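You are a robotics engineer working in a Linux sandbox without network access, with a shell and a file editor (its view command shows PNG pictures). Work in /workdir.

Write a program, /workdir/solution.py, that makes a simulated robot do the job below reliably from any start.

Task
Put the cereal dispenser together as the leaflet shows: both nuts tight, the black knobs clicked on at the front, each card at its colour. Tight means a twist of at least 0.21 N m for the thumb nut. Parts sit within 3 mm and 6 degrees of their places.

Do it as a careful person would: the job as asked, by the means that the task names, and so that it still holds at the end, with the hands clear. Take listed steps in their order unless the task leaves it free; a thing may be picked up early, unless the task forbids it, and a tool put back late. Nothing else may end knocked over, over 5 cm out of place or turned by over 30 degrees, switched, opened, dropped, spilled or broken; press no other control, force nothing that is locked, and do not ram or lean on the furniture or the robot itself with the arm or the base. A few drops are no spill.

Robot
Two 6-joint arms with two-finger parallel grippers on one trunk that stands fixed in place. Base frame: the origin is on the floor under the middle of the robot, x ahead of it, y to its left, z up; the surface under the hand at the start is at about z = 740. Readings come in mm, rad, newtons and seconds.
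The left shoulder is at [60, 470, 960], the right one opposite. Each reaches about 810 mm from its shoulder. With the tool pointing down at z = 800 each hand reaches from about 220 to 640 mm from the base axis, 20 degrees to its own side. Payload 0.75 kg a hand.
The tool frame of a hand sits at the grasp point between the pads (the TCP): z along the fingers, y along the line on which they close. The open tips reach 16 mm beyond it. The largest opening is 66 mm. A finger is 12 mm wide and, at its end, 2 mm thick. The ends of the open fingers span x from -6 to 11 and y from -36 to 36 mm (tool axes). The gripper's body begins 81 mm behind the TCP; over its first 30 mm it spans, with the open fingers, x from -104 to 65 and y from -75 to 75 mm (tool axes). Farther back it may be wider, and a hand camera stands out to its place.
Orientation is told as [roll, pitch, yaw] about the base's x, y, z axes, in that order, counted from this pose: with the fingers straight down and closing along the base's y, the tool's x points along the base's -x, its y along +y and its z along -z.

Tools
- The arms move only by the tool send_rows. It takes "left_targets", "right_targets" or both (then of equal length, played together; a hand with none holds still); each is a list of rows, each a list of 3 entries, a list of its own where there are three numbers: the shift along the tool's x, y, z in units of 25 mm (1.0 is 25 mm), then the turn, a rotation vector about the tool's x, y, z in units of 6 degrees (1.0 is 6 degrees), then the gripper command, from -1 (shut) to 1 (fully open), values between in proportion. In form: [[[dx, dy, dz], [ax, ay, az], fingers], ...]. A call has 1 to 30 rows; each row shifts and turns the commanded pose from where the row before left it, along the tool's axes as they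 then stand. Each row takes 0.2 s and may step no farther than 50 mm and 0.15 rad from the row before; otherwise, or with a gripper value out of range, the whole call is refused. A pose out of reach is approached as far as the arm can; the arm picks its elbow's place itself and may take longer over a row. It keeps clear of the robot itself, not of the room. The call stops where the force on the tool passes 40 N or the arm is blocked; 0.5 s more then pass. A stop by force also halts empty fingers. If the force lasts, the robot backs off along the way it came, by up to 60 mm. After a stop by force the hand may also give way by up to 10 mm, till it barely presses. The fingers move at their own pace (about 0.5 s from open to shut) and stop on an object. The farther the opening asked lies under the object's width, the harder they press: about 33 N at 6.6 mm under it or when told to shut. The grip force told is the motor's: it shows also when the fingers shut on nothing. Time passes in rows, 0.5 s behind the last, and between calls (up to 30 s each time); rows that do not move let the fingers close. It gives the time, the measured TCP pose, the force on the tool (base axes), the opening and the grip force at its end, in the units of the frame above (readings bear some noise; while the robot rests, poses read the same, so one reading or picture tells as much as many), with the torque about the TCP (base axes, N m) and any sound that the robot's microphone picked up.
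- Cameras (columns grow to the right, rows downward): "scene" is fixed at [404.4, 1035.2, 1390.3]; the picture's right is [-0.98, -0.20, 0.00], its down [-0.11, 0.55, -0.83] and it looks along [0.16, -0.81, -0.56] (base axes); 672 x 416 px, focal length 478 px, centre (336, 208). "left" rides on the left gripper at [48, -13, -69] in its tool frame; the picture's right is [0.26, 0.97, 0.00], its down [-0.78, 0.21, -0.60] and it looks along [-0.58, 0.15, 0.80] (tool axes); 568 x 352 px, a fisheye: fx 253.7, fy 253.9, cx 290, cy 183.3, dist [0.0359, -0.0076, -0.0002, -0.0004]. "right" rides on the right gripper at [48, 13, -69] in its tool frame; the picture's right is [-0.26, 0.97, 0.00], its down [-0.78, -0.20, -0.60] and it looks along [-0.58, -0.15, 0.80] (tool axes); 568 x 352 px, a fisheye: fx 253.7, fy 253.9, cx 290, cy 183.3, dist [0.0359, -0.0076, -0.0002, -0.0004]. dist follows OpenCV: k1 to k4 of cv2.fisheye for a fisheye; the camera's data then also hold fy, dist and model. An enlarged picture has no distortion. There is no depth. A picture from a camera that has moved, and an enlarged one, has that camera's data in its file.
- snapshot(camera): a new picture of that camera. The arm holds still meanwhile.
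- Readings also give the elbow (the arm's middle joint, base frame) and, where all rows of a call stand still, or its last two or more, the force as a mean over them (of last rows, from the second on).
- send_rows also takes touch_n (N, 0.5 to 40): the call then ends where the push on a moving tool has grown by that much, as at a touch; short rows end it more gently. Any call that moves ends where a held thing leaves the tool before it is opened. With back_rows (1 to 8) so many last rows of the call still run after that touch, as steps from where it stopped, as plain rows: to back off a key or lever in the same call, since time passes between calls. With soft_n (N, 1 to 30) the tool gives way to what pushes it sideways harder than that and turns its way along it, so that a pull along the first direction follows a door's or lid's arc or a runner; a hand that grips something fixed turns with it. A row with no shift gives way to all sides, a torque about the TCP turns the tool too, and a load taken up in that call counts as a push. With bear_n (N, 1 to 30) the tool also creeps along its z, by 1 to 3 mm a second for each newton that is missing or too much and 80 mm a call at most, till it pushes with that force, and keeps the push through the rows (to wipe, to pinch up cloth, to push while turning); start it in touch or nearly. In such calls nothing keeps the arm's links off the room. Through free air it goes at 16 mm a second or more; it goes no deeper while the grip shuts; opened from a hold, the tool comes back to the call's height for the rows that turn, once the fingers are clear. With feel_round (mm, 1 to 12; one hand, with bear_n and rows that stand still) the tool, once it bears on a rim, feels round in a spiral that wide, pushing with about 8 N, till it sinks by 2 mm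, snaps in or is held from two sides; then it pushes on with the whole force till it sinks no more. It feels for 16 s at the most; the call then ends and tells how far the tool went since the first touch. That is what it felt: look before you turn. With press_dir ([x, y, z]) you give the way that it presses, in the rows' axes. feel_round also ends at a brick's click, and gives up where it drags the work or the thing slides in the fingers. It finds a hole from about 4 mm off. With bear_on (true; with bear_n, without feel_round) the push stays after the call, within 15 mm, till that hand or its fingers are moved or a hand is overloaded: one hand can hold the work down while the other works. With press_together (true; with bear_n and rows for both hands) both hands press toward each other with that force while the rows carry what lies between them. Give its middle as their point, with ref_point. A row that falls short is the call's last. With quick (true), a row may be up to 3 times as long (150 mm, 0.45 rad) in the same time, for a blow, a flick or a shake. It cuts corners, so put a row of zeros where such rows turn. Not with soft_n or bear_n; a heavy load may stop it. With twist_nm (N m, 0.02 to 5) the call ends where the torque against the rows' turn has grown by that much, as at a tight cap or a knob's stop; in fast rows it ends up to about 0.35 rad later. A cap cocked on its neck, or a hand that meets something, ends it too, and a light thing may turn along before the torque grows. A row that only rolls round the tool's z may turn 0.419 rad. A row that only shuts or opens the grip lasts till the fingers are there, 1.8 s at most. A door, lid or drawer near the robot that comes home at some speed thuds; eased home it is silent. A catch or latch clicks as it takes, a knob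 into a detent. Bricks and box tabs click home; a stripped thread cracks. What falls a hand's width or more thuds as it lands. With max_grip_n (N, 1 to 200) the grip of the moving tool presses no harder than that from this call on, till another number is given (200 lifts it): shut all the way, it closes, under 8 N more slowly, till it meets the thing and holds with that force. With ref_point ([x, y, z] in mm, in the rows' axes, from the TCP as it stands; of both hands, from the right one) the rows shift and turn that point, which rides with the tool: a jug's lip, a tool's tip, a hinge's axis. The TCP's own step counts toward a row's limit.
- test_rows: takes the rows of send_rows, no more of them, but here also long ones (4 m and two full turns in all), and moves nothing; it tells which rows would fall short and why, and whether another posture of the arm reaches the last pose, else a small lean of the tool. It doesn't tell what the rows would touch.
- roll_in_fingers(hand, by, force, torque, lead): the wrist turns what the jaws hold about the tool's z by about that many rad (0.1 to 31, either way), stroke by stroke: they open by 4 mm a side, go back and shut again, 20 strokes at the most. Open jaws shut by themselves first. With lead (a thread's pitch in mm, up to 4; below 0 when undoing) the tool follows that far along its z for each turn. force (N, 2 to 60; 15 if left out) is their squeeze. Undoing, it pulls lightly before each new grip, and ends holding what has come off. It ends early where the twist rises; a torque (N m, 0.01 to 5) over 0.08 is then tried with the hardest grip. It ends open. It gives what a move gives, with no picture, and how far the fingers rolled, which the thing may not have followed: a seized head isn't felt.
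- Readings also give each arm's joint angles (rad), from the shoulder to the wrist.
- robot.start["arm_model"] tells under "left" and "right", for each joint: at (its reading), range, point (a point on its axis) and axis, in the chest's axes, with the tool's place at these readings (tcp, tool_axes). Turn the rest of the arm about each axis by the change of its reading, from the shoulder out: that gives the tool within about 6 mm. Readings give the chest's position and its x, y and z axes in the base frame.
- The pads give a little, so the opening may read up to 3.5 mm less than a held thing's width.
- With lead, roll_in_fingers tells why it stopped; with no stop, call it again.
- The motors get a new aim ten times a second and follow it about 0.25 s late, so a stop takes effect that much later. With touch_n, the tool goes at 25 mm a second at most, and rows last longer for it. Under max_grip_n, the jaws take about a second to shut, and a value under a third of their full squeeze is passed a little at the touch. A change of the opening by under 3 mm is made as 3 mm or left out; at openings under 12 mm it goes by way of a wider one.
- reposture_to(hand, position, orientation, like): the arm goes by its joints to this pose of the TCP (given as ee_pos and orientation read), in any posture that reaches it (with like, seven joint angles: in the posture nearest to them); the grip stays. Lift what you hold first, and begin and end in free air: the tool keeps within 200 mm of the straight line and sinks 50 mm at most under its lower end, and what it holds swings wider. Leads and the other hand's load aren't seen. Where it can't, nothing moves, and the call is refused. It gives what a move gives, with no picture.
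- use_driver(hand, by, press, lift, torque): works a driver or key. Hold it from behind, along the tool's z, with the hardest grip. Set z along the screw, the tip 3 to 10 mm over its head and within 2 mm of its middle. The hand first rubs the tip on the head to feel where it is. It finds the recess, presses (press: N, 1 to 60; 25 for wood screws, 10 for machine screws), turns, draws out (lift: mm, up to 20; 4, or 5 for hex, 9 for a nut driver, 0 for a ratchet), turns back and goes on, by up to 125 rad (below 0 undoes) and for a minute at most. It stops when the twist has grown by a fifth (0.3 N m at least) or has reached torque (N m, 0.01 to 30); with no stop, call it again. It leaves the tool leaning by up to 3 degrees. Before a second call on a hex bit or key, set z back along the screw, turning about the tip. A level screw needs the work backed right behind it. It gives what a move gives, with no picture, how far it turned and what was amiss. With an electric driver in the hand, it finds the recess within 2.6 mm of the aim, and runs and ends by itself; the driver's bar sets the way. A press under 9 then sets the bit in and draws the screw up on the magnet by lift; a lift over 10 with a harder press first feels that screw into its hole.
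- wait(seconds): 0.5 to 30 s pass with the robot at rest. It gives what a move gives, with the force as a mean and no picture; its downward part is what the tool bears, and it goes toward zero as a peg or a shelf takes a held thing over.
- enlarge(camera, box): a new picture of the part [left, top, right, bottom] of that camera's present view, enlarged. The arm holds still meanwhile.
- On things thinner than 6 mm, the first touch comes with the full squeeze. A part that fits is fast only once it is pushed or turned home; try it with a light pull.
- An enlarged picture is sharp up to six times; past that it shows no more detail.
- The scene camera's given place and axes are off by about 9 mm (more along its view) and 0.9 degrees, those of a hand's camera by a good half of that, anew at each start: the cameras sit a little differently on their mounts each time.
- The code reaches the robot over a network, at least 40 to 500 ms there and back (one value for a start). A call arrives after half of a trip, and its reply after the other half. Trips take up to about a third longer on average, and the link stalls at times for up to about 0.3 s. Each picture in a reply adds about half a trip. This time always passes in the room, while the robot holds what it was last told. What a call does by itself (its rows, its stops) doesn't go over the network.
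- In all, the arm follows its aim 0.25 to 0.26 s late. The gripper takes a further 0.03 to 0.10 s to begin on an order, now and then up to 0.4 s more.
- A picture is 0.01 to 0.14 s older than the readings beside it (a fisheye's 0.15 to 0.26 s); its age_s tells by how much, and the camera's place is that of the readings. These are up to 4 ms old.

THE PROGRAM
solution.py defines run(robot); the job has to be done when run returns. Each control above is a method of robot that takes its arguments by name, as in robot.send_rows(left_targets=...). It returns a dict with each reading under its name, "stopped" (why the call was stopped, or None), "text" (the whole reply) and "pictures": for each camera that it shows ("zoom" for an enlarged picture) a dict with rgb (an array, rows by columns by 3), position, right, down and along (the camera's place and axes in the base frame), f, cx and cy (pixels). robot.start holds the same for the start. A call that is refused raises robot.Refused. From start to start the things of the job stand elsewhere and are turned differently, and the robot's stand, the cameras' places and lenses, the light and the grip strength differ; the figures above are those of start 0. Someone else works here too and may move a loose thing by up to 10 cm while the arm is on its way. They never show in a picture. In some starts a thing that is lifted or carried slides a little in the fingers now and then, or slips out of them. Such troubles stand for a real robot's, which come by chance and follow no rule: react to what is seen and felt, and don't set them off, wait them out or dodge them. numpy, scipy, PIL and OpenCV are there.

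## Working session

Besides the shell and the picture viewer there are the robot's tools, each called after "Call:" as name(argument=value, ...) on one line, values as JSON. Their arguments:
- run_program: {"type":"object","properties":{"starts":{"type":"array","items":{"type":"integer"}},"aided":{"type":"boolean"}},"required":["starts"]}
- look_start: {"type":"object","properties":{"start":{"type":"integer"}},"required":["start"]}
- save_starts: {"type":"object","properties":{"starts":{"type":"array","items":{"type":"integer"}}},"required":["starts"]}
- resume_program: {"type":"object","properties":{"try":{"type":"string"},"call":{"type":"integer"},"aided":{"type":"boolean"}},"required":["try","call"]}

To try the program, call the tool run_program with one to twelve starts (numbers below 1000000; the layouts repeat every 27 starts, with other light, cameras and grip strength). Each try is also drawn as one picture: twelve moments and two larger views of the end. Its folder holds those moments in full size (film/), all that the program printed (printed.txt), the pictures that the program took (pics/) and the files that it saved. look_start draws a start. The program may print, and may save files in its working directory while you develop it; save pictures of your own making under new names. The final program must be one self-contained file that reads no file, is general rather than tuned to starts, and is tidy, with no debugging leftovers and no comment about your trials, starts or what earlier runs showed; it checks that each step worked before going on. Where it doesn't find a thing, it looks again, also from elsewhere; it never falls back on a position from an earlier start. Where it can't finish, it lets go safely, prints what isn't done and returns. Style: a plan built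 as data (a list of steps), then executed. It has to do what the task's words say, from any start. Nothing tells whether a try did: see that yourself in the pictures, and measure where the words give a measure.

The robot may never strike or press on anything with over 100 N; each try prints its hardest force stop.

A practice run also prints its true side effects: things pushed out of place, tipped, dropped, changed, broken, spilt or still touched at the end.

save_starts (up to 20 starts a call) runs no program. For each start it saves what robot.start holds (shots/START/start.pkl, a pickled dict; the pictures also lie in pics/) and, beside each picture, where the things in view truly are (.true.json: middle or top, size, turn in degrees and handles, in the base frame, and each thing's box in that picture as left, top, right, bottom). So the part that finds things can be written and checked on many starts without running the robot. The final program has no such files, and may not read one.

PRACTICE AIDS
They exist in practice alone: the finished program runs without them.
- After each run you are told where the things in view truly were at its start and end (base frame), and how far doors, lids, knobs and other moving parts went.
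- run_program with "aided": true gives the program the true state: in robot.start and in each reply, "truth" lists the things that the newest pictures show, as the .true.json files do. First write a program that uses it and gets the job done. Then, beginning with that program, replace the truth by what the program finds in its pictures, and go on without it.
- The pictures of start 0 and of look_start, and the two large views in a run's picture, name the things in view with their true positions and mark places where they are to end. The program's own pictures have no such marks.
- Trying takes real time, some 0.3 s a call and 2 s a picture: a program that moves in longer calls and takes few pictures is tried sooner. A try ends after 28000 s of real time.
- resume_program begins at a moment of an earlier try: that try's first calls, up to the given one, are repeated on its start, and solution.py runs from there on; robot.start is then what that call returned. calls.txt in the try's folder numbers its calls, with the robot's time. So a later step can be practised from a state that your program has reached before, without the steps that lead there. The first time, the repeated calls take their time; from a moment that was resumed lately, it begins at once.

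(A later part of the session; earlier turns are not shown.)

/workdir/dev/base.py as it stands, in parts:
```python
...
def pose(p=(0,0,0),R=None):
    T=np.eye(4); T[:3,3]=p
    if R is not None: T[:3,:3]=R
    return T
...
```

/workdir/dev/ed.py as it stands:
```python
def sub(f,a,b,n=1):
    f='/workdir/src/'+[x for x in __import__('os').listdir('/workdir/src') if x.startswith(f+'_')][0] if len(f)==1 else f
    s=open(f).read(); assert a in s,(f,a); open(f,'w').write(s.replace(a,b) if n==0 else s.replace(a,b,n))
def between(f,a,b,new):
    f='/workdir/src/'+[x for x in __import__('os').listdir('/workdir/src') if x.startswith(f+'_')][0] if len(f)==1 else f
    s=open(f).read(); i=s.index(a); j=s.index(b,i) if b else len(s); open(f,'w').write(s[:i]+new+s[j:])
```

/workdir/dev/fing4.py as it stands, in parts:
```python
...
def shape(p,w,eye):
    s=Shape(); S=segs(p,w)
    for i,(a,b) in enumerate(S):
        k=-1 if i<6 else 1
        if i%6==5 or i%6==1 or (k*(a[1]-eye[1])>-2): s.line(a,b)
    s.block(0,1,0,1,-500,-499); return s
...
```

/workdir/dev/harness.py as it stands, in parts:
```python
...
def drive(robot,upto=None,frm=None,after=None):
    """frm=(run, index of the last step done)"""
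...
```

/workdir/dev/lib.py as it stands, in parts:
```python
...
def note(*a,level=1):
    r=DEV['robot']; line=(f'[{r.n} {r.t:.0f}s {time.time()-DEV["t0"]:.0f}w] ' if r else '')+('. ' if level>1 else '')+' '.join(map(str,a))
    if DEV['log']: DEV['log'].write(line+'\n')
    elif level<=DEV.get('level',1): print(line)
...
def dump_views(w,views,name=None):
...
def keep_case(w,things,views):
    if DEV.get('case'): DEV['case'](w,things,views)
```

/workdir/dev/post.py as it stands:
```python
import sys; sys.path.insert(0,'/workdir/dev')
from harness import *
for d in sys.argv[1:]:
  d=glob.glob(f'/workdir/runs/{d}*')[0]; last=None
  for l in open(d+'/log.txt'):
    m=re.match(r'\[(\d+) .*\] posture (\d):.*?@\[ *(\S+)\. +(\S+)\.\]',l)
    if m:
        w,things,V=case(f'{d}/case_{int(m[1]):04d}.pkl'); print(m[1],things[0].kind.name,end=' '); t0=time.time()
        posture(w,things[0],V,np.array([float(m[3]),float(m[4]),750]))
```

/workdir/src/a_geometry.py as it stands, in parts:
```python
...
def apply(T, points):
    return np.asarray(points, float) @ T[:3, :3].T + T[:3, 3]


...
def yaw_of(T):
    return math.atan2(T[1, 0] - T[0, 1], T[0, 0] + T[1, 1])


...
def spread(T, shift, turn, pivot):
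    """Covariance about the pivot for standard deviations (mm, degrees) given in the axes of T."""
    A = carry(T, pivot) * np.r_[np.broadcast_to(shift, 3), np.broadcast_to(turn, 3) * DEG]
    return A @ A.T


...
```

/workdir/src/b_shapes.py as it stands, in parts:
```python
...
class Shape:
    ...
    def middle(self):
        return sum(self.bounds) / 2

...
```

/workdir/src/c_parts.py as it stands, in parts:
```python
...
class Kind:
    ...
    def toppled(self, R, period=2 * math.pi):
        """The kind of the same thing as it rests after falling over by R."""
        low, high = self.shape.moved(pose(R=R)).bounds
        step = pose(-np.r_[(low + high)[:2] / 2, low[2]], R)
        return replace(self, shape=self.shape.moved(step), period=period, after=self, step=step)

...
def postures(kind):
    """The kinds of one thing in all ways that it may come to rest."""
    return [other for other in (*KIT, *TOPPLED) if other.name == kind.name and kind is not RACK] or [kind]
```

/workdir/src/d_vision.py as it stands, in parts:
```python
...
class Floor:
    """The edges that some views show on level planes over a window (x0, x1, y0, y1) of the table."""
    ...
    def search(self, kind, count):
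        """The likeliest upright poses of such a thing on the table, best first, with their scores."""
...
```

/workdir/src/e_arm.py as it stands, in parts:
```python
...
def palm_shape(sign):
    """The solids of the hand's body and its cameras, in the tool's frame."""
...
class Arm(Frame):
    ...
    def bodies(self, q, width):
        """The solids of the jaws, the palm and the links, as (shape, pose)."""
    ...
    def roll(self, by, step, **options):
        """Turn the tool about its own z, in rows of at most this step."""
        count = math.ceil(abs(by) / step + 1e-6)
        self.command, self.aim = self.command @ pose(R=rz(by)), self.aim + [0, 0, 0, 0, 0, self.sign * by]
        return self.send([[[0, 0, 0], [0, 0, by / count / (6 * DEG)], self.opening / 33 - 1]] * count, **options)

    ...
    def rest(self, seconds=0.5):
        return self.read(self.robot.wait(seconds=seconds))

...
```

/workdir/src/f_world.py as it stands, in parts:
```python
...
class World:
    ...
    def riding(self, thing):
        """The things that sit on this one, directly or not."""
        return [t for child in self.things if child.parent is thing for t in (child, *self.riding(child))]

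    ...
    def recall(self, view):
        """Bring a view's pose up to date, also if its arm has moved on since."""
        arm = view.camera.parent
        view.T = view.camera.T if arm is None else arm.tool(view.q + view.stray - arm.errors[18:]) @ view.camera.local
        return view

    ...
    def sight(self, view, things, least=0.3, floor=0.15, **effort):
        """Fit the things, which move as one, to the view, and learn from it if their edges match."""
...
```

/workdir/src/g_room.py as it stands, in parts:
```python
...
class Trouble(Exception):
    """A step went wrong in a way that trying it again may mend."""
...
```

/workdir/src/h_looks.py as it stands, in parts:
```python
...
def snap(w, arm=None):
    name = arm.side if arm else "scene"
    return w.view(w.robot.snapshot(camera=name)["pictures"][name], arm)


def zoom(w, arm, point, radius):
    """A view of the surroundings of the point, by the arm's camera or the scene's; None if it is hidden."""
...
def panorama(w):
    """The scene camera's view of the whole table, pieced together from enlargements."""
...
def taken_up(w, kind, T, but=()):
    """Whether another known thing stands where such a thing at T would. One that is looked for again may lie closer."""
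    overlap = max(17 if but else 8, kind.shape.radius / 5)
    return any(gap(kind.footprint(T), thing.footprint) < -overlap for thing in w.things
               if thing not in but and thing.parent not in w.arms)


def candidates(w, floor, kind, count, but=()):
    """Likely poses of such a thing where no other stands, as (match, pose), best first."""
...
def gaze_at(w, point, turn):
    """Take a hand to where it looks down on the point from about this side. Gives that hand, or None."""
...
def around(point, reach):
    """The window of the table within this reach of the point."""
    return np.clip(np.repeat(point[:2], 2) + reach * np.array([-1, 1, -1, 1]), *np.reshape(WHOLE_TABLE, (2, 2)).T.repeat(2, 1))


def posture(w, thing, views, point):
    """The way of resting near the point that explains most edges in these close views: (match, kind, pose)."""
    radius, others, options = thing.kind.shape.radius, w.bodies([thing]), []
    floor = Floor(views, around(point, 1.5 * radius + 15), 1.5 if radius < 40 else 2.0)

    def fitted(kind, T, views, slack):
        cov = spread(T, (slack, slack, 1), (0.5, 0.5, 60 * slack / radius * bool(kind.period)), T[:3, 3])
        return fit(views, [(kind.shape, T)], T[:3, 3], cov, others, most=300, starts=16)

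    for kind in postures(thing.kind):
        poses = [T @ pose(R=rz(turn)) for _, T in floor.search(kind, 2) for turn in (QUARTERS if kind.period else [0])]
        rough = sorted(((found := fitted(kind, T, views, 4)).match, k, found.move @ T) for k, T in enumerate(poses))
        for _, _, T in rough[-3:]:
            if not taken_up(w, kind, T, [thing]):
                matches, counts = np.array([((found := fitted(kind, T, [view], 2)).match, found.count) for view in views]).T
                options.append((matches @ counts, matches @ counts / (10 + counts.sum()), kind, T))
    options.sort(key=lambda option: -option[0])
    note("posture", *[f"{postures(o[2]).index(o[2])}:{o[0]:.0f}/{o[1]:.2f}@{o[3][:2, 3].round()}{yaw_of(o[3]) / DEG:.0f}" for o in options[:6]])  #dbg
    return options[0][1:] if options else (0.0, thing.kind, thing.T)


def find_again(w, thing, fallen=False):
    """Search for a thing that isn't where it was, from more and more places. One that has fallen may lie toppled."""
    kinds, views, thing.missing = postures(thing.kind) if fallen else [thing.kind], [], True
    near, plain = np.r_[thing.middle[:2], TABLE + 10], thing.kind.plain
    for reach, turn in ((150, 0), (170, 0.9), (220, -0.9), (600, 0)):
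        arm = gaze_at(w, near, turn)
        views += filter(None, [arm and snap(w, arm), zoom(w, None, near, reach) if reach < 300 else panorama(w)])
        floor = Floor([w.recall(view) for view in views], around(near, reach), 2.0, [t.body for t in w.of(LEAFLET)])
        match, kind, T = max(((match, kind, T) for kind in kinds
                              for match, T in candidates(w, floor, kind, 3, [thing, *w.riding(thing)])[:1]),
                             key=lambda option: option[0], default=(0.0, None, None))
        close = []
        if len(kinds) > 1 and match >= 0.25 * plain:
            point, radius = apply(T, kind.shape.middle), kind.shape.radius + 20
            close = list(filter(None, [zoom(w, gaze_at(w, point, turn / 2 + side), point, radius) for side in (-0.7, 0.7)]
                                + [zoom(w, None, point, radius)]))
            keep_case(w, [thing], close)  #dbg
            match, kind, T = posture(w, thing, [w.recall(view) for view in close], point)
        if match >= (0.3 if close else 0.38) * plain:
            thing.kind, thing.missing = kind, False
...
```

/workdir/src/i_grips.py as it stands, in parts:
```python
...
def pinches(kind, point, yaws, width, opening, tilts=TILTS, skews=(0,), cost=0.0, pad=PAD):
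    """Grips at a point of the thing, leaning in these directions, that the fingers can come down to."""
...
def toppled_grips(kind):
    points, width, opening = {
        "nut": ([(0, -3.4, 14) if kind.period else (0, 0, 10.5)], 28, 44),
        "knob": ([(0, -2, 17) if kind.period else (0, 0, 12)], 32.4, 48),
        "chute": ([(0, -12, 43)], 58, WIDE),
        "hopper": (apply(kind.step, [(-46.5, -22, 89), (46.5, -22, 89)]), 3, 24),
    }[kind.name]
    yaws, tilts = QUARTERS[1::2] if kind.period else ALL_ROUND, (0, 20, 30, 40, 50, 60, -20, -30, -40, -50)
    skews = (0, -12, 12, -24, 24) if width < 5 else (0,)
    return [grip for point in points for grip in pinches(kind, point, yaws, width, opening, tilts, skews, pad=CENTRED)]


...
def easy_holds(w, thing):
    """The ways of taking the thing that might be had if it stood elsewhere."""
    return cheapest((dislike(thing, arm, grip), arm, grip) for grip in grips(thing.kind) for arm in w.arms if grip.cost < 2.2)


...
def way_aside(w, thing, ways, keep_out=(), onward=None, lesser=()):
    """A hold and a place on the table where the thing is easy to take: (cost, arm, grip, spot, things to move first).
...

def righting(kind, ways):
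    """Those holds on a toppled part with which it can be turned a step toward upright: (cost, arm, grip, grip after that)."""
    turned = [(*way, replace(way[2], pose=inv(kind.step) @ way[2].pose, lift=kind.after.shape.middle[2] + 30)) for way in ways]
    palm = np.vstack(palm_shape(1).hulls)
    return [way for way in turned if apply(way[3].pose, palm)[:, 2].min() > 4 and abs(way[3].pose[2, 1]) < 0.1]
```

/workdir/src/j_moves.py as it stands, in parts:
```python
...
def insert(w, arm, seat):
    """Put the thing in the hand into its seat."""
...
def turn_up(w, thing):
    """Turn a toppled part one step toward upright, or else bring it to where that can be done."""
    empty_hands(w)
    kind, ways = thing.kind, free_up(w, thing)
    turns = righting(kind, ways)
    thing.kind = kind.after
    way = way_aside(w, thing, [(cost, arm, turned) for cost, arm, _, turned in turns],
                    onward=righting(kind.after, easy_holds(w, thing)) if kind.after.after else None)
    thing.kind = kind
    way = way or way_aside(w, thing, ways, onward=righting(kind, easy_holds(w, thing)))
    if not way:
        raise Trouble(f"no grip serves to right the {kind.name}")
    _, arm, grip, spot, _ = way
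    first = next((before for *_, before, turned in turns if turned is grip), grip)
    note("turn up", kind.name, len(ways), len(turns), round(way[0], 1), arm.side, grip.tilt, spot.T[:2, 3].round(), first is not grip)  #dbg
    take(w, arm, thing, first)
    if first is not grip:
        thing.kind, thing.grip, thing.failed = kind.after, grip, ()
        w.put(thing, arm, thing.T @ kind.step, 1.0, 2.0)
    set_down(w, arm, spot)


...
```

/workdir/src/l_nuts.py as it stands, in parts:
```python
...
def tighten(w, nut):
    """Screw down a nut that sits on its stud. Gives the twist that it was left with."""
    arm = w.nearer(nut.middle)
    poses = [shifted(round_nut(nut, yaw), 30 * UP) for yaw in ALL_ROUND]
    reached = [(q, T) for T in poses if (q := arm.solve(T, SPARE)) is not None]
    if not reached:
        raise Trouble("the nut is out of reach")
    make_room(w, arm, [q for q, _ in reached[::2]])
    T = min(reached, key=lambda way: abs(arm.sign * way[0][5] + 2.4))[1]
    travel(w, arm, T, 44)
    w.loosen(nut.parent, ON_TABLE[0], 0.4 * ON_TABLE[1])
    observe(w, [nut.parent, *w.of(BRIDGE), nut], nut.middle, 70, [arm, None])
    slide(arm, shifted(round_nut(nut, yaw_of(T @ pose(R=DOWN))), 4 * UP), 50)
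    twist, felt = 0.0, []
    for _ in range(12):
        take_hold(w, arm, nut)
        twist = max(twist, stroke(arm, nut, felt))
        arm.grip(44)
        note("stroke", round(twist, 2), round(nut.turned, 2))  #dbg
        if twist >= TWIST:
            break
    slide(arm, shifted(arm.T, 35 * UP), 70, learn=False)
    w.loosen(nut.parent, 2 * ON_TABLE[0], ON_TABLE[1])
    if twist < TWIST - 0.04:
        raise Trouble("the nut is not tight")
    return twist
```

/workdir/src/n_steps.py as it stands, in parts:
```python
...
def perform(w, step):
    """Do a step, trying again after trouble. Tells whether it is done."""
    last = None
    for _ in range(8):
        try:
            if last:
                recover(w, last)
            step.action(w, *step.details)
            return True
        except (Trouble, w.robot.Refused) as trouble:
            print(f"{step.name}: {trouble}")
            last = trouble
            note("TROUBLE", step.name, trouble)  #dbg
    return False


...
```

View /tmp/a.png

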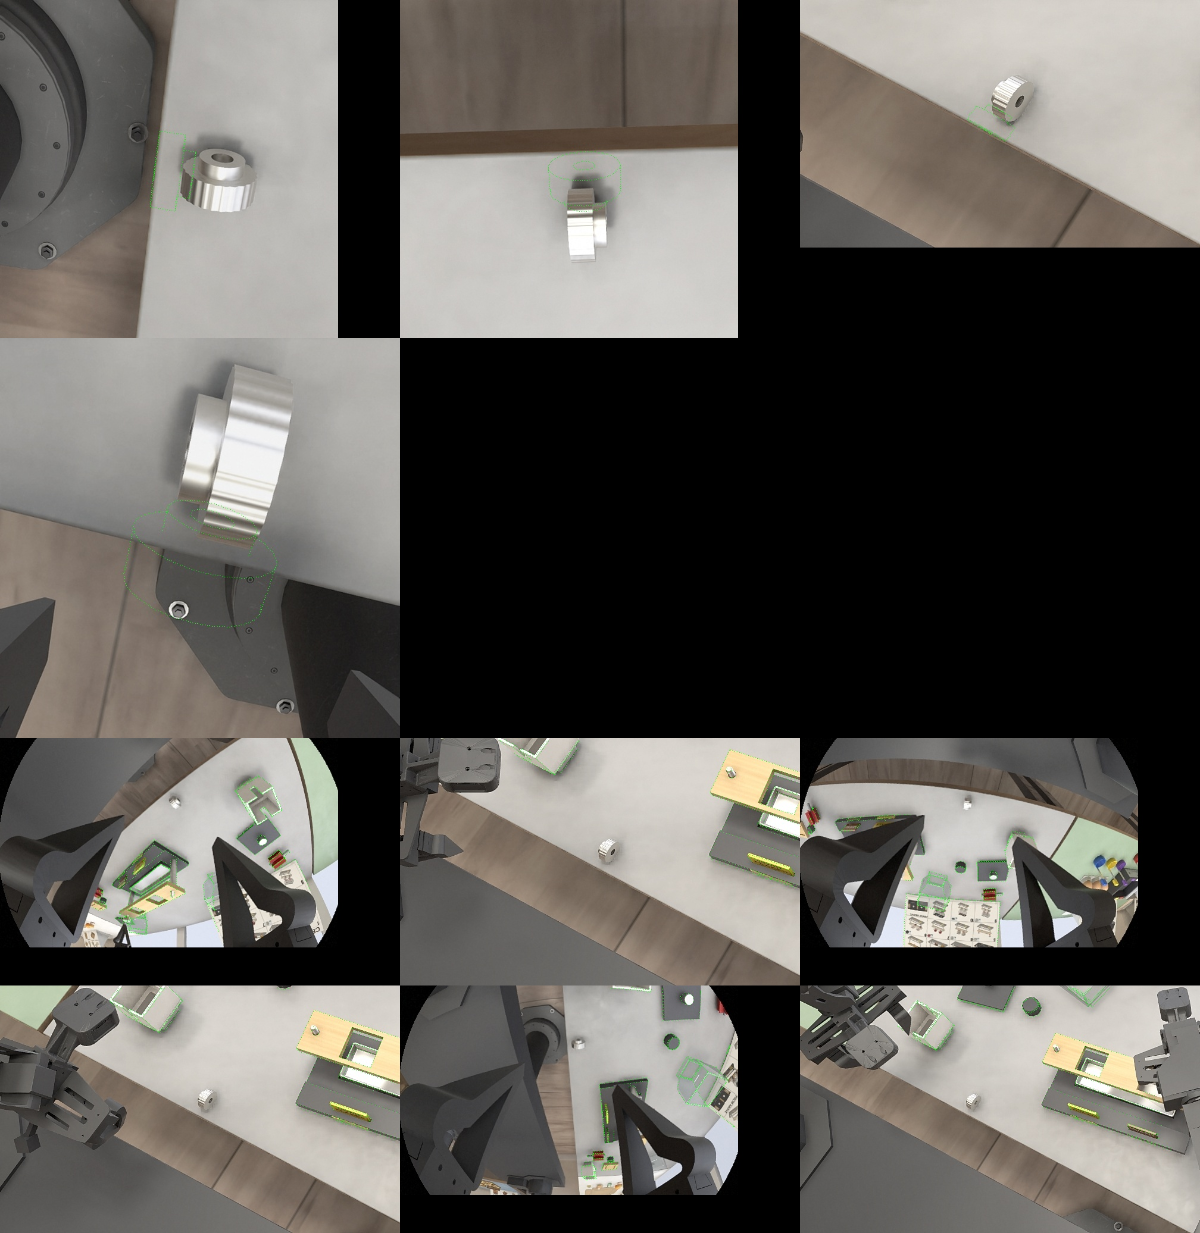

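```bash
cd /workdir && cat src/g_room.py && sed -n 1,75p src/e_arm.py
```

```text
# ------------------------------------------------------------------------------------------------
# Clearance and travel. The room is a map of heights, so the way straight up from a clear pose is clear.
# ------------------------------------------------------------------------------------------------

LEEWAY = 55.0       # what the arms keep between them
TALLEST = 98.0      # of the loose things, any of which may have been moved unseen


class Trouble(Exception):
    """A step went wrong in a way that trying it again may mend."""


class Grid:
    """Square cells over all of the table."""
    CORNER, EXTENT = np.array([0.0, -900.0]), np.array([1080.0, 1800.0])

    def __init__(self, cell):
        self.cell, self.size = cell, np.rint(self.EXTENT / cell).astype(int)

    def cells(self, points):
        return np.clip(np.rint((points[..., :2] - self.CORNER) / self.cell).astype(np.int32), 0, self.size - 1)

    def read(self, image, points):
        cells = self.cells(points)
        return image[..., cells[..., 0], cells[..., 1]]

    def paint(self, image, points, value):
        """Fill the points' convex hull."""
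        return cv2.fillConvexPoly(image, cv2.convexHull(self.cells(points)[:, ::-1].astype(np.int32)), value)


class Room:
    GRID = Grid(3.0)

    def __init__(self, w, arm, touched=(), gone=(), alone=False):
        """The room as this arm finds it, or would without the other. Its fingers may meet the touched things."""
        self.arm, self.other = arm, []
        other = w.other(arm)
        if not alone:
            self.expect(other, other.q)
        gone = [*gone, arm.held, other.held]
        self.loose = cv2.dilate(self.heights(w.bodies(gone)), cv2.getStructuringElement(cv2.MORPH_ELLIPSE, (9, 9)))
        self.tight = cv2.dilate(self.heights(w.bodies([*gone, *touched])), np.ones((3, 3), np.uint8))

    def expect(self, other, q):
        """Also keep clear of the other arm at these joint readings."""
        self.other += other.bodies(q, other.width)
        if other.held:
            self.other.append((other.held.kind.shape, other.tool(q) @ other.held.local))

    def heights(self, bodies):
        top = np.full(self.GRID.size, TABLE, np.float32)
        for hull in sorted((apply(T, h) for shape, T in bodies for h in shape.hulls), key=lambda h: h[:, 2].max()):
            self.GRID.paint(top, hull, float(hull[:, 2].max()))
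        top[:61] = TABLE + 95       # the robot's own stand, and the arm's foot on it
        return self.GRID.paint(top, circle(self.arm.shoulder, 90), TABLE + 170)

    def above(self, heights, points):
        return float((points[:, 2] - self.GRID.read(heights, points)).min())

    def points(self, q, width):
        """Points on the fingers, on the palm and forearm, and on the load."""
        jaws, palm, _, _, forearm = self.arm.bodies(q, width)
        held = self.arm.held
        return (apply(jaws[1], jaws[0].skin(7)), np.vstack([apply(T, shape.skin(22)) for shape, T in (palm, forearm)]),
                apply(jaws[1] @ held.local, held.kind.shape.skin(14)) if held else np.zeros((0, 3)))

    def leeway(self, q, width):
        """How far the arm is from the other one, at least; up to 100."""
        fingers, rest, load = self.points(q, width)
        points = np.vstack([fingers[::4], rest, load])
        distances = [100.0]
        for shape, T in self.other:
            near = points[norm(points - apply(T, shape.middle), axis=1) < shape.radius + 100]
            distances += [float(shape.distance(apply(inv(T), near)).min())] if len(near) else []
        return min(distances)

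    def clear(self, q, width, travelling=False):
        """Whether the arm is clear of the things; when travelling, well clear, with its load."""
        fingers, rest, load = self.points(q, width)
        if travelling:
            points = np.vstack([rest, fingers[::2], load])
            return points[:, 2].min() >= TABLE + TALLEST + 10 and self.above(self.loose, points) >= 16
        return self.above(self.tight, fingers) >= 0.5 and self.above(self.loose, rest) >= 4

    def passable(self, a, b, width, leeway):
        count = 2 + int(np.abs((b - a) * [1, 1, 1, 0.5, 0.5, 0.35]).max() / 0.035)
        path = [a + (b - a) * k / (count - 1) for k in sorted(range(count), key=lambda k: (k % 4 != 2, k))]
        return all(self.clear(q, width, True) and self.leeway(q, width) >= leeway for q in path)


def rising(arm, q, height):
    """Joint readings on the way up from q; where the arm can't go straight up, the hand draws back too."""
    path, T = [q], arm.tool(q)
    inward = unit((arm.shoulder - T[:3, 3]) * [1, 1, 0])
    for _ in range(round(height / 15)):
        for back in (0, 5, 12, 25):
            step = arm.solve(shifted(T, 15 * UP + back * inward), SPARE * (len(path) > 4))
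            if step is not None and np.abs(step - path[-1]).max() < 0.5:
                break
        else:
            step = path[-1] - [0, 0.03, 0, 0, 0, 0]
        path.append(step)
        T = arm.tool(step)
    return path


def route(w, arm, goal, width, leeway=LEEWAY):
    """A clear way for the arm to the goal's joint readings: up, across and down."""
    room = Room(w, arm)
    if room.leeway(goal, width) < leeway:
        return None
    leeway = min(leeway, room.leeway(arm.q, width)) - 4
    ends = [rising(arm, q, 330) for q in (arm.q, goal)]
    lowest = [next((k for k, q in enumerate(path) if room.clear(q, width, True)), None) for path in ends]
    if None in lowest:
        return None
    home = arm.solve(parked(arm))
    for extra, detour in itertools.product((0, 2, 4, 7, 10, 14, 19), (False, True)):
        up, down = (path[:max(k, min(k + extra, extra + 2)) + 1] for path, k in zip(ends, lowest))
        across = [up[-1], down[-1]]
        if detour:
            if extra < 7:
                continue
            across[1:1] = [np.r_[q[0], home[1:3], q[3:]] for q in across]
        if (all(room.passable(a, b, width, leeway) for a, b in zip(across, across[1:]))
                and all(room.leeway(q, width) >= leeway for q in up + down)):
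            return up[1:] + across[1:-1] + down[::-1]
    return None


def parked(arm):
    return pose((300, arm.shoulder[1], 1050), aimed(0))


def move(arm, path, speed, **how):
    """Follow the path, and raise Trouble if the robot stops short."""
    if path is None:
        raise Trouble("a pose is out of reach")
    stopped = arm.follow(path, speed, **how)
    if stopped:
        raise Trouble(f"the {arm.side} arm stopped: {stopped}")


def travel(w, arm, T, opening=None, leeway=LEEWAY):
    """Take the tool to T over all things, sending the other arm out of the way if need be."""
    goal = arm.solve(T)
    if goal is None:
        raise Trouble("a pose is out of reach")
    if np.abs(goal - arm.q).max() < 0.02 and opening in (None, arm.opening):
        return
    width = max(arm.width, opening or 0)
    if arm.lost:
        room, path = Room(w, arm), rising(arm, arm.q, 330)
        free = next((k for k, q in enumerate(path) if room.clear(q, width, True)), 4)
        move(arm, path[1:free + 3], 100, learn=False)
        arm.restate()
    path = route(w, arm, goal, width, leeway)
    other = w.other(arm)
    if path is None and apart(other.T, parked(other))[0] > 30 and apart(T, parked(arm))[0] > 1:
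        travel(w, other, parked(other))
        path = route(w, arm, goal, width, leeway)
    if path is None:
        raise Trouble("no clear way was found")
    if opening is not None and opening != arm.opening and len(path) > 5 and arm.T[2, 3] < TABLE + 290:
        move(arm, path[:4], 200, learn=False)
        path = path[4:]
    move(arm, path, 220 if arm.held else 300, opening=opening)


def make_room(w, arm, path):
    """Send the other arm away if it is near where this one is to go."""
    room, other = Room(w, arm), w.other(arm)
    if min(room.leeway(q, WIDE) for q in path) < LEEWAY:
        travel(w, other, parked(other))


def slide(arm, T, speed=60.0, **how):
    """Take the tool straight to T."""
    move(arm, arm.line(arm.q, T), speed, **how)


def gazing(arm, eye, point):
    """The tool's pose at which its camera is at the eye and has the point in the clear."""
    ray = np.asarray(point, float) - eye
    R = aimed(math.atan2(ray[1], ray[0]) + 8 * DEG * arm.sign, angle_between(ray, -UP) - 17 * DEG)
    return pose(eye - R @ arm.camera.local[:3, 3], R)
# ------------------------------------------------------------------------------------------------
# One arm: its kinematics with calibrated errors, its hand's shape, and moves that allow for friction.
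# ------------------------------------------------------------------------------------------------

DOWN = np.diag([-1.0, 1.0, -1.0])
UPPER_ARM, FOREARM, WRIST = np.array([59.55, 0.0, 300.0]), 300.0, 199.7
LOWEST = np.array([-2.0, -1.6, 0.39, -3.01, 0.16, -3.01])
HIGHEST = np.array([2.0, 1.215, 2.95, 3.01, 2.18, 3.01])
SPARE = np.array([0.0, 0.01, 0.11, 0.06, 0.05, 0.06])       # what plans leave of that range for corrections
WIDE = 66.0
# Standard deviations of an arm's errors: the joints' zeros, the shoulder's pose, the tool's pose, and
# what the joints stray beyond that from one posture to the next.
STRAY = np.array([0.7, 1.0, 1.0, 2.0, 2.0, 2.0]) * 1e-3
SCATTER = np.array([0.9, 0.0, 4.5, 1.5, 2.5, 1.5]) * 1e-3     # of the joints about their aims
ARM_DOUBT = np.r_[np.array([1, 1, 1, 3.5, 3.5, 3.5]) * DEG, [2.0] * 3, [0.3 * DEG] * 3,
                  [1.0] * 3, [0.25 * DEG] * 3, STRAY]


def aimed(yaw, tilt=0.0):
    """The tool's axes: fingers down, then leaning by tilt in the direction yaw, camera trailing."""
    return rz(yaw) @ ry(-tilt) @ DOWN


def finger_point(side, width, x, z, out=0.0):
    return np.array([x, side * (width / 2 + 0.3 + 0.0962 * (16 - z) + out), z])


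def finger_edges(width):
    """The straight edges of both fingers that the hand's camera sees, in the tool's frame."""
    s = Shape(clear=True)
    for k in (-1, 1):
        at = functools.partial(finger_point, k, width)
        s.line(at(7.5, 16, 1.4), at(18.3, -39.6, 20.5))
        s.line(at(7.5, 16), at(18.3, -39.6))
        s.sides([at(7.5, 16), at(-2.5, 16), at(1.15, -2), at(1.15, -2)],
                [at(-2.5, 16), at(-27.3, -53.6), at(-17.1, -53.6), at(9.8, -45.6)])
    return s


@functools.lru_cache(None)
def jaws_shape(width):
    """The solids of the fingers, in the tool's frame."""
    s = Shape()
    for k in (-1, 1):
        tip, waist, root = (16, -2.5, 7.5, 1.6), (-40, -22.5, 18.4, 21), (-81, -30, 24, 22)
        for rings in ((tip, waist), (waist, (-50, -26, 27, 22), root)):
            s.solid([finger_point(k, width, x, z, out) for z, *xs, thick in rings for x in xs for out in (0, thick)])
    return s


@functools.lru_cache(None)
def palm_shape(sign):
    """The solids of the hand's body and its cameras, in the tool's frame."""
    s = Shape()
    s.block(-25, 25, -78, 78, -112, -81)
    s.block(-32, 32, -32, 32, -225, -112)
    s.block(-104, -30, -24, 24, -150, -81)
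    s.block(34, 66, 13 * sign - 17, 13 * sign + 17, -125, -64)
    return s


def link_shapes():
    column, upper, fore = Shape(), Shape(), Shape()
    column.block(-75, 75, -75, 75, -130, 45)
    upper.block(-35, 35, -55, 55, 0, 330)
    upper.block(-35, 95, -55, 55, 265, 335)
    fore.block(-32, 32, -50, 50, -30, 200)
    fore.block(-30, 30, -42, 42, 200, 325)
    return column, upper, fore


LINKS = link_shapes()


class Frame:
```

```bash
cd /workdir && python3 - <<'E'
import sys; sys.path.insert(0,'dev')
from ed import *
between('h','def posture(',None,'''def posture(w, thing, views, point):
    """The way of resting near the point that explains most edges in these close views: (match, kind, pose)."""
    kinds, radius, others, options = postures(thing.kind), thing.kind.shape.radius, w.bodies([thing]), []
    floor = Floor(views, around(point, 1.5 * radius + 15), 1.5 if radius < 40 else 2.0)
    peaks = {kind: [T for _, T in floor.search(kind, 2)] for kind in kinds}
    hubs = [T for kind in kinds if not kind.period for T in peaks[kind]]      # straight edges don't mislead a round outline

    def fitted(kind, T, views, slack):
        cov = spread(T, (slack, slack, 1), (0.5, 0.5, 60 * slack / radius * bool(kind.period)), T[:3, 3])
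        return fit(views, [(kind.shape, T)], T[:3, 3], cov, others, most=300, starts=16)

    for kind in kinds:
        poses = [T @ pose(R=rz(turn)) for starts, turns in ((peaks[kind], QUARTERS), (hubs, ALL_ROUND[::2]))
                 for T in starts for turn in turns] if kind.period else hubs
        rough = sorted(((found := fitted(kind, T, views, 4)).match * found.count, k, found.move @ T) for k, T in enumerate(poses))
        for T in [T for _, _, T in rough if not taken_up(w, kind, T, [thing])][-4:]:
            fits = [fitted(kind, T, [view], 2) for view in views]
            matches, firm, counts = np.array([(found.match, found.firm, found.count) for found in fits]).T
            options.append((matches @ counts, firm @ counts / (100 + counts.sum()), kind, T))
    options.sort(key=lambda option: -option[0])
    note("posture", *dict.fromkeys(f"{kinds.index(o[2])}:{o[0] // 10 * 10:.0f}/{o[1]:.2f}@{o[3][:2, 3].round()}{yaw_of(o[3]) / DEG + 0.01:.0f}" for o in options))  #dbg
    return options[0][1:] if options else (0.0, thing.kind, thing.T)


def close_views(w, point, radius, turn):
    """Enlarged views of the point from two sides, and from the scene camera."""
    views = [zoom(w, gaze_at(w, point, turn + side), point, radius) for side in (-0.7, 0.7)]
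    return list(filter(None, views + [zoom(w, None, point, radius)]))


def find_again(w, thing, fallen=False):
    """Search for a thing that isn't where it was, from more and more places. One that has fallen may lie toppled."""
    kinds = postures(thing.kind) if fallen or thing.kind.after else [thing.kind]
    near, plain, radius = np.r_[thing.middle[:2], TABLE + 10], thing.kind.plain, thing.kind.shape.radius
    views, dismissed, thing.missing = [], [], True
    for reach, turn in ((150, 0), (170, 0.9), (220, -0.9), (600, 0)):
        arm = gaze_at(w, near, turn)
        views += filter(None, [arm and snap(w, arm), zoom(w, None, near, reach) if reach < 300 else panorama(w)])
        floor = Floor([w.recall(view) for view in views], around(near, reach), 2.0, [t.body for t in w.of(LEAFLET)])
        options = [(match, kind, T) for kind in kinds for match, T in candidates(w, floor, kind, 3, [thing, *w.riding(thing)])
                   if all(norm(apply(T, kind.shape.middle) - point) > radius for point in dismissed)]
        for match, kind, T in options[:1] if len(kinds) == 1 else sorted(options, key=lambda option: -option[0])[:3]:
            close, point = [], apply(T, kind.shape.middle)
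            if len(kinds) > 1 and match >= 0.25 * plain:
                close = close_views(w, point, radius + 20, turn / 2)
                keep_case(w, [thing], close)  #dbg
                match, kind, T = posture(w, thing, [w.recall(view) for view in close], point)
                dismissed.append(point)
            if match >= (0.25 if close else 0.38) * plain:
                thing.kind, thing.missing = kind, False
                w.rest(thing, T, 2, 2)
                for view in views + close:
                    w.sight(view, [thing], 0.33 * plain)
                note("found again", kind.name, postures(kind).index(kind), T[:2, 3].round(), round(yaw_of(T) / DEG), round(match, 2))  #dbg
                dump_views(w, close or views, "found")  #dbg
                return
    raise Trouble(f"the {thing.kind.name} was not found again")
''')
between('i','def righting(',None,'''def righting(kind, ways):
    """Those holds on a toppled part with which it can be turned a step toward upright: (cost, arm, grip, grip after that)."""
    palm, found = np.vstack(palm_shape(1).hulls), []
    for cost, arm, grip in ways:
        for spin in [0] if kind.period else math.atan2(*grip.pose[1::-1, 1]) + QUARTERS[::2]:
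            T = inv(pose(R=rz(spin)) @ kind.step) @ grip.pose
            if apply(T, palm)[:, 2].min() > 4 and abs(T[2, 1]) < 0.1:
                found.append((cost, arm, grip, replace(grip, pose=T, lift=kind.after.shape.middle[2] + 30)))
    return found
''')
sub('i','"nut": ([(0, -3.4, 14) if kind.period else (0, 0, 10.5)], 28, 44),','"nut": ([(0, -3.4, 14) if kind.period else (0, 0, 9.5)], 28, 44),')
sub('i',"pinches(kind, point, yaws, width, opening, tilts, skews, pad=CENTRED)]","pinches(kind, point, yaws, width, opening, tilts, skews)]")
sub('j',"w.put(thing, arm, thing.T @ kind.step, 1.0, 2.0)","w.put(thing, arm, thing.T @ first.pose @ inv(grip.pose), 1.0, 2.0)")
sub('j','''    turns = righting(kind, ways)
    thing.kind = kind.after
    way = way_aside(w, thing, [(cost, arm, turned) for cost, arm, _, turned in turns],
''','''    turns, edges = righting(kind, ways), list(np.stack([w.table, np.roll(w.table, 1, 0)], 1))
    thing.kind = kind.after
    way = way_aside(w, thing, [(cost, arm, turned) for cost, arm, _, turned in turns], edges,
''')
sub('j',"way = way or way_aside(w, thing, ways, onward=righting(kind, easy_holds(w, thing)))","way = way or way_aside(w, thing, ways, edges, righting(kind, easy_holds(w, thing)))")
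sub('n',"for _ in range(8):\n        try:","for _ in range(12):\n        try:")
E
time python3 dev/post.py 044_start80 043 044_start81 2>&1 | cut -c1-250; python3 dev/post.py 042 | awk 'NR%3==1||NR>24' | cut -c1-250
```

```text
448 nut posture 0:260/0.42@[298.  87.]0 2:200/0.25@[299.  87.]0 1:140/0.05@[324.  87.]98 1:110/0.10@[291.  89.]-103 1:110/0.10@[292.  89.]-104 1:80/0.11@[336. 106.]-83
471 nut posture 2:290/0.36@[319.  56.]0 0:230/0.37@[320.  56.]0 0:200/0.32@[319.  57.]0 1:120/0.15@[313.  58.]70 1:120/0.15@[313.  58.]71 1:110/0.15@[320.  56.]178 1:110/0.13@[320.  57.]-179 2:50/0.05@[318.  85.]0 0:30/0.06@[318.  86.]0 2:30/0.05@[33
501 nut posture 2:310/0.39@[409. 205.]0 0:220/0.36@[408. 205.]0 1:110/0.14@[408. 204.]177 1:100/0.14@[408. 206.]5 1:100/0.13@[408. 204.]177 1:100/0.14@[407. 204.]163 2:20/0.01@[418. 155.]0 2:20/0.02@[427. 184.]0 0:20/0.01@[416. 155.]0 0:20/0.03@[429.
530 nut posture 2:320/0.39@[350. 268.]0 2:320/0.39@[349. 268.]0 0:230/0.35@[349. 268.]0 1:100/0.13@[349. 269.]-0 1:100/0.12@[349. 267.]-179 1:100/0.12@[349. 267.]-178 0:20/0.02@[376. 280.]0 2:20/0.02@[315. 274.]0 2:10/0.01@[375. 280.]0 0:10/0.02@[315
556 nut posture 2:330/0.40@[326. 279.]0 0:240/0.37@[325. 279.]0 1:120/0.15@[325. 278.]-179 1:110/0.13@[325. 278.]-179 1:100/0.13@[325. 277.]-179 1:100/0.12@[325. 281.]1 2:20/0.02@[334. 306.]0 0:20/0.03@[349. 298.]0 0:20/0.03@[338. 306.]0 2:20/0.02@[3
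576 nut posture 2:300/0.37@[328. 276.]0 0:200/0.33@[328. 276.]0 1:110/0.14@[321. 277.]-83 1:100/0.13@[328. 275.]-174 1:100/0.14@[321. 277.]-83 1:90/0.12@[328. 275.]-176 2:30/0.02@[332. 304.]0 2:20/0.02@[332. 304.]0 0:20/0.02@[333. 306.]0 0:20/0.02@[3
605 nut posture 1:360/0.49@[277. 243.]-0 1:360/0.49@[277. 243.]0 1:350/0.49@[277. 243.]0 1:350/0.48@[277. 243.]0 2:140/0.15@[277. 242.]0 2:130/0.15@[276. 241.]0 0:100/0.14@[277. 237.]0 2:50/0.04@[266. 263.]0 2:50/0.06@[228. 226.]0 0:50/0.05@[266. 268
413 nut posture 2:150/0.28@[272.  83.]0 0:100/0.25@[272.  83.]0 0:100/0.24@[272.  83.]0 1:60/0.13@[266.  86.]-104 1:60/0.13@[266.  86.]-105 1:60/0.11@[273.  83.]34 1:60/0.06@[281.  86.]87
439 nut posture 2:220/0.38@[271.  30.]0 0:160/0.35@[271.  30.]0 1:90/0.14@[265.  33.]-108 1:90/0.14@[265.  32.]-110 1:80/0.14@[272.  36.]164 2:40/0.06@[225.  57.]0 2:30/0.05@[243.  32.]0 0:30/0.07@[226.  58.]0 0:20/0.04@[244.  31.]0
463 nut posture 2:240/0.40@[276.  20.]0 0:170/0.36@[276.  20.]0 1:90/0.15@[277.  26.]164 1:90/0.14@[269.  22.]-110 1:80/0.14@[269.  23.]-111 2:30/0.06@[229.  41.]0 2:30/0.07@[227.  49.]0 0:20/0.06@[230.  43.]0 0:20/0.06@[227.  49.]0
495 nut posture 1:310/0.44@[300. -79.]15 2:120/0.14@[301. -84.]0 0:100/0.15@[301. -85.]0 2:40/0.05@[255. -87.]0 0:30/0.05@[255. -87.]0 2:30/0.04@[329. -97.]0 0:30/0.05@[326. -94.]0
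526 nut posture 0:240/0.39@[299. -53.]0 2:180/0.22@[299. -53.]0 1:120/0.17@[293. -56.]113 1:120/0.17@[293. -56.]114 1:100/0.13@[300. -60.]-169 1:90/0.12@[295. -60.]149 2:50/0.07@[271. -64.]0 2:50/0.06@[282. -78.]0 0:40/0.06@[272. -62.]0 0:40/0.06@[28
780 nut posture 0:270/0.42@[310. -16.]0 0:260/0.42@[310. -16.]0 2:190/0.21@[310. -15.]0 1:120/0.14@[311. -19.]-160 1:110/0.15@[306. -10.]30 1:100/0.15@[310. -10.]-1 2:30/0.04@[332.   4.]0 2:30/0.04@[333.   5.]0 0:30/0.05@[332.   3.]0 0:30/0.04@[332. 
73 nut posture 0:200/0.33@[362. 482.]0 2:150/0.19@[362. 482.]0 1:90/0.12@[357. 477.]135 1:90/0.12@[357. 487.]50 1:90/0.10@[358. 477.]-36 1:80/0.07@[365. 488.]149 2:20/0.02@[336. 464.]0 0:10/0.03@[335. 462.]0 2:10/0.02@[373. 449.]0 0:10/0.02@[375. 452
104 nut posture 0:190/0.32@[362. 482.]0 2:160/0.19@[362. 482.]0 2:150/0.19@[362. 482.]0 1:90/0.11@[357. 487.]49 1:80/0.11@[367. 477.]-143 1:80/0.06@[366. 488.]148 0:20/0.02@[334. 489.]0 2:20/0.02@[335. 488.]0 0:10/0.02@[364. 444.]0 2:10/0.02@[364. 44
130 nut posture 0:200/0.32@[362. 482.]0 2:160/0.20@[362. 482.]0 2:160/0.19@[362. 482.]0 1:100/0.12@[359. 488.]22 1:90/0.09@[359. 488.]-158 1:80/0.12@[363. 475.]-173 2:20/0.02@[373. 455.]0 2:20/0.02@[375. 453.]0 0:10/0.02@[377. 457.]0 0:10/0.02@[375. 
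163 nut posture 0:190/0.31@[362. 481.]0 2:150/0.19@[362. 482.]0 1:100/0.13@[361. 479.]171 1:80/0.09@[354. 483.]-102 2:20/0.03@[336. 466.]0 0:10/0.03@[334. 468.]0 2:10/0.02@[333. 461.]0 0:10/0.02@[332. 462.]0
213 nut posture 2:210/0.30@[230. -80.]0 0:170/0.30@[230. -80.]0 1:120/0.07@[217. -88.]-91 1:110/0.06@[217. -79.]-90 1:110/0.14@[225. -82.]111 2:60/0.06@[ 224. -107.]0 2:50/0.06@[ 224. -107.]0 0:40/0.05@[ 224. -108.]0
243 nut posture 2:200/0.29@[231. -80.]0 0:170/0.31@[230. -80.]0 1:110/0.12@[225. -82.]-67 1:110/0.14@[225. -82.]112 1:100/0.07@[212. -90.]113 2:50/0.06@[ 224. -107.]0 2:50/0.05@[219. -54.]0 0:50/0.06@[ 224. -108.]0 0:30/0.05@[224. -55.]0
268 nut posture 2:130/0.22@[232. -80.]0 1:130/0.11@[ 204. -106.]89 1:130/0.11@[ 204. -104.]89 1:130/0.09@[219. -79.]-90 0:120/0.27@[231. -82.]0 0:120/0.26@[232. -79.]0 2:70/0.10@[ 197. -111.]0 2:60/0.09@[ 197. -108.]0 0:50/0.10@[ 198. -106.]0 0:50/0.
301 nut posture 2:220/0.27@[231. -80.]0 0:180/0.31@[231. -81.]0 1:130/0.07@[ 218. -107.]-90 1:120/0.14@[228. -84.]141 1:100/0.14@[237. -84.]44 2:60/0.06@[ 223. -107.]0 0:50/0.06@[ 223. -109.]0
354 knob posture 1:290/0.45@[ 472. -156.]1 0:130/0.21@[ 473. -155.]0 0:130/0.22@[ 472. -151.]0 2:120/0.20@[ 473. -155.]0 2:110/0.19@[ 473. -155.]0
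386 knob posture 0:370/0.46@[ 433. -223.]0 2:230/0.32@[ 433. -223.]0 1:160/0.15@[ 428. -222.]-98 1:160/0.15@[ 432. -228.]168 1:150/0.15@[ 431. -228.]-12 0:50/0.03@[ 423. -253.]0 2:40/0.03@[ 423. -254.]0 0:30/0.03@[ 401. -244.]0 2:20/0.03@[ 402. -245.
415 knob posture 0:170/0.21@[360. 477.]0 0:160/0.20@[360. 477.]0 2:110/0.12@[362. 483.]0 1:100/0.13@[357. 482.]51 1:80/0.11@[358. 484.]98 1:80/0.10@[361. 478.]-55 0:20/0.02@[330. 488.]0 0:20/0.02@[334. 498.]0 2:20/0.02@[335. 501.]0 2:20/0.02@[330. 48
423 knob posture 1:380/0.53@[248. 394.]93 1:380/0.53@[247. 393.]93 0:120/0.15@[250. 395.]0 2:110/0.15@[248. 395.]0 2:80/0.11@[253. 403.]0 0:80/0.08@[245. 380.]0 2:80/0.10@[245. 384.]0 0:70/0.08@[253. 408.]0
454 knob posture 0:350/0.45@[418. 433.]0 2:230/0.33@[418. 433.]0 1:140/0.13@[421. 428.]-152 1:130/0.13@[414. 431.]-51 1:130/0.12@[414. 431.]130 1:130/0.13@[421. 428.]-152 2:60/0.08@[414. 422.]0 0:60/0.07@[414. 422.]0 2:50/0.07@[424. 447.]0 0:40/0.05@
483 chute posture 1:350/0.57@[ 309. -195.]-171 2:260/0.50@[ 309. -195.]-171 2:210/0.32@[ 305. -172.]9 2:190/0.26@[ 320. -181.]-81 1:150/0.16@[ 298. -197.]-171 2:140/0.19@[ 309. -195.]10 0:110/0.14@[ 297. -184.]9 0:110/0.14@[ 294. -185.]-171 1:110/0.1
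522 chute posture 0:360/0.56@[ 290. -260.]0 0:350/0.56@[ 289. -260.]-180 0:290/0.43@[ 289. -260.]90 0:290/0.44@[ 289. -260.]-90 2:130/0.21@[ 289. -274.]-179 1:130/0.17@[ 300. -246.]1 1:120/0.09@[ 305. -233.]-90 1:110/0.13@[ 265. -284.]-180 2:110/0.18
549 chute posture 1:390/0.55@[356. 356.]-103 2:320/0.44@[356. 356.]-103 2:320/0.44@[351. 357.]-103 1:220/0.28@[333. 362.]77 2:170/0.22@[346. 372.]-13 2:110/0.16@[345. 368.]167 1:110/0.07@[333. 362.]-103 1:110/0.14@[341. 351.]-12 0:80/0.09@[338. 350.]
577 chute posture 1:360/0.52@[372. 543.]-135 2:280/0.42@[372. 543.]-135 1:250/0.29@[354. 560.]45 2:210/0.20@[373. 560.]-45 1:180/0.17@[369. 563.]-45 2:140/0.07@[377. 549.]-135 1:130/0.14@[354. 560.]-135 2:120/0.07@[360. 566.]45 0:110/0.10@[355. 542.]
609 chute posture 0:420/0.59@[375. 553.]134 0:420/0.59@[375. 553.]-46 0:360/0.47@[375. 553.]-136 0:350/0.46@[375. 553.]44 2:120/0.15@[380. 554.]-134 2:100/0.13@[377. 555.]135 2:100/0.16@[377. 557.]44 1:100/0.12@[385. 549.]-136 2:100/0.13@[396. 538.]-
639 hopper posture 0:370/0.34@[616. 209.]-83 0:370/0.33@[616. 209.]7 0:370/0.33@[616. 209.]97 0:370/0.33@[616. 209.]-173 1:170/0.11@[611. 227.]94 1:160/0.13@[612. 218.]-173 1:100/0.06@[612. 227.]5 1:90/0.05@[611. 227.]-87
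704 hopper posture 1:120/0.02@[ 748. -559.]-0 1:110/0.03@[ 625. -493.]180 0:70/0.03@[ 751. -554.]-91 0:70/0.03@[ 751. -554.]-0 0:60/0.02@[ 695. -554.]90 0:60/0.02@[ 695. -554.]-90 1:20/0.01@[ 745. -562.]-89 1:20/0.01@[ 746. -562.]89
real	0m59.362s
user	0m58.982s
sys	0m0.143s
```

```bash
cd /workdir && python3 - <<'E'
import sys; sys.path.insert(0,'dev')
from ed import *
sub('h',"    return options[0][1:] if options else (0.0, thing.kind, thing.T)","    return next((option[1:] for option in options if option[1] >= 0.2 * thing.kind.plain), (0.0, thing.kind, thing.T))")
sub('h',"(0.25 if close else 0.38)","(0.2 if close else 0.38)")
E
cat > solution.py <<'E'
import sys
sys.path.insert(0,'/workdir/dev')
from harness import *
def run(robot):
    drive(robot,9,(44,7))
E
W=220 dev/lg 044 'TROUBLE|SHORT'
```

```text
== 044_start71
[833 1562s] TROUBLE second chute in the bridge the chute didn't go into its place
[884 1656s] TROUBLE first wheel in its chute the wheel stands the other way round
== 044_start72
[863 1383s] TROUBLE first knob clicked on the hopper has been moved
[1070 1698s] TROUBLE first lid on its hopper the left arm stopped: stopped in row 8 (left hand): the held thing left the tool; the commanded pose is now the measured one
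== 044_start73
[899 1505s] TROUBLE second chute in the bridge the chute didn't go into its place
[1032 1741s] TROUBLE first knob clicked on a pose is out of reach
== 044_start74
[155 285s] TROUBLE stand within reach the knob has been moved
== 044_start75
[99 193s] TROUBLE stand within reach the hopper has been moved
== 044_start76
[292 580s] TROUBLE crumb pan in its recess the pan sits too deep in the fingers
[560 1016s] TROUBLE second thumb nut on its stud the fingers missed the nut
== 044_start77
[929 1518s] TROUBLE second wheel in its chute the wheel stands the other way round
== 044_start78
[53 127s] TROUBLE stand within reach the bridge has been moved
== 044_start79
[50 119s] TROUBLE stand within reach the bridge has been moved
== 044_start80
[56 115s] TROUBLE stand within reach the right arm stopped: stopped in row 6 (right hand): the held thing left the tool; the commanded pose is now the measured one
[435 678s] TROUBLE second thumb nut on its stud the left arm stopped: stopped in row 6 (left hand): the held thing left the tool; the commanded pose is now the measured one
[458 714s] TROUBLE second thumb nut on its stud the left arm stopped: stopped in row 7 (left hand): the held thing left the tool; the commanded pose is now the measured one
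[564 876s] TROUBLE second thumb nut on its stud the nut has slipped out
[619 976s] TROUBLE second thumb nut on its stud the nut has been moved
[621 978s] TROUBLE second thumb nut on its stud no grip serves to right the nut
[623 980s] TROUBLE second thumb nut on its stud no grip serves to right the nut
[625 983s] TROUBLE second thumb nut on its stud no grip serves to right the nut
[627 985s] TROUBLE second thumb nut on its stud no grip serves to right the nut
== 044_start81
[582 950s] TROUBLE crumb pan in its recess the pan didn't go into its place
[767 1236s] TROUBLE first thumb nut on its stud the right arm stopped: stopped in row 5 (right hand): the held thing left the tool; the commanded pose is now the measured one
[1361 2161s] TROUBLE second wheel in its chute a pose is out of reach
== 044_start82
```

Call:
resume_program(try="044_start80", call=422, aided=true)

```text
start 80: the program ran to its end; ended at 743 s after 59 calls; force stops 0; side effects: none; picture: runs/045_start80/film.png
truly, at the start (base frame, mm): cereal stand middle [566.0, -74.0, 806.0], turned 89.0 degrees; crumb pan middle [316.0, -54.0, 749.0], turned -99.0 degrees; bridge board middle [441.0, -48.0, 746.0], turned -93.0 degrees; cereal chute middle [482.0, 151.0, 782.0], turned -87.0 degrees; paddle wheel middle [376.0, 166.0, 760.0], turned -108.0 degrees; cereal hopper middle [593.0, 175.0, 789.0], turned 169.0 degrees; hopper lid middle [504.0, 359.0, 756.0], turned -168.0 degrees; cereal chute middle [318.0, -414.0, 782.0], turned -73.0 degrees; paddle wheel middle [347.0, -277.0, 760.0], turned -88.0 degrees; cereal hopper middle [650.0, -340.0, 789.0], turned 132.0 degrees; hopper lid middle [662.0, -506.0, 756.0], turned -36.0 degrees; name card middle [411.0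, -455.0, 766.0], turned -90.0 degrees; name card middle [459.0, -455.0, 766.0], turned -90.0 degrees; thumb nut middle [302.0, 94.0, 747.0], turned -81.0 degrees; wheel knob middle [498.0, 253.0, 751.0], turned -55.0 degrees; thumb nut middle [334.0, -212.0, 747.0], turned -112.0 degrees
truly, at the end (base frame, mm): cereal stand middle [417.0, -10.0, 806.0], turned -82.0 degrees; crumb pan middle [436.0, -8.0, 756.0], turned -82.0 degrees; bridge board middle [436.0, -8.0, 851.0], turned -82.0 degrees; cereal chute middle [361.0, 389.0, 782.0], turned -90.0 degrees; paddle wheel middle [627.0, 389.0, 760.0], turned -164.0 degrees; cereal hopper middle [593.0, 175.0, 789.0], turned 169.0 degrees; hopper lid middle [504.0, 359.0, 756.0], turned -168.0 degrees; cereal chute middle [318.0, -414.0, 782.0], turned -73.0 degrees; paddle wheel middle [347.0, -277.0, 760.0], turned -88.0 degrees; cereal hopper middle [650.0, -340.0, 789.0], turned 132.0 degrees; hopper lid middle [662.0, -506.0, 756.0], turned -36.0 degrees; name card middle [356.0, 40.0, 769.0], turned -82.0 degrees; name card middle [372.0, -75.0, 769.0], turned -82.0 degrees; thumb nut middle [321.0, 75.0, 753.0], turned -176.0 degrees; wheel knob middle [498.0, 253.0, 751.0], turned -55.0 degrees; thumb nut middle [455.0, -131.0, 872.0], turned -141.0 degrees
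second thumb nut on its stud: the left arm stopped: stopped in row 6 (left hand): the held thing left the tool; the commanded pose is now the measured one
second thumb nut on its stud: no grip serves to right the nut
second thumb nut on its stud: no grip serves to right the nut
second thumb nut on its stud: no grip serves to right the nut
second thumb nut on its stud: no grip serves to right the nut
second thumb nut on its stud: no grip serves to right the nut
second thumb nut on its stud: no grip serves to right the nut
second thumb nut on its stud: no grip serves to right the nut
second thumb nut on its stud: no grip serves to right the nut
second thumb nut on its stud: no grip serves to right the nut
second thumb nut on its stud: no grip serves to right the nut
second thumb nut on its stud: no grip serves to right the nut
```

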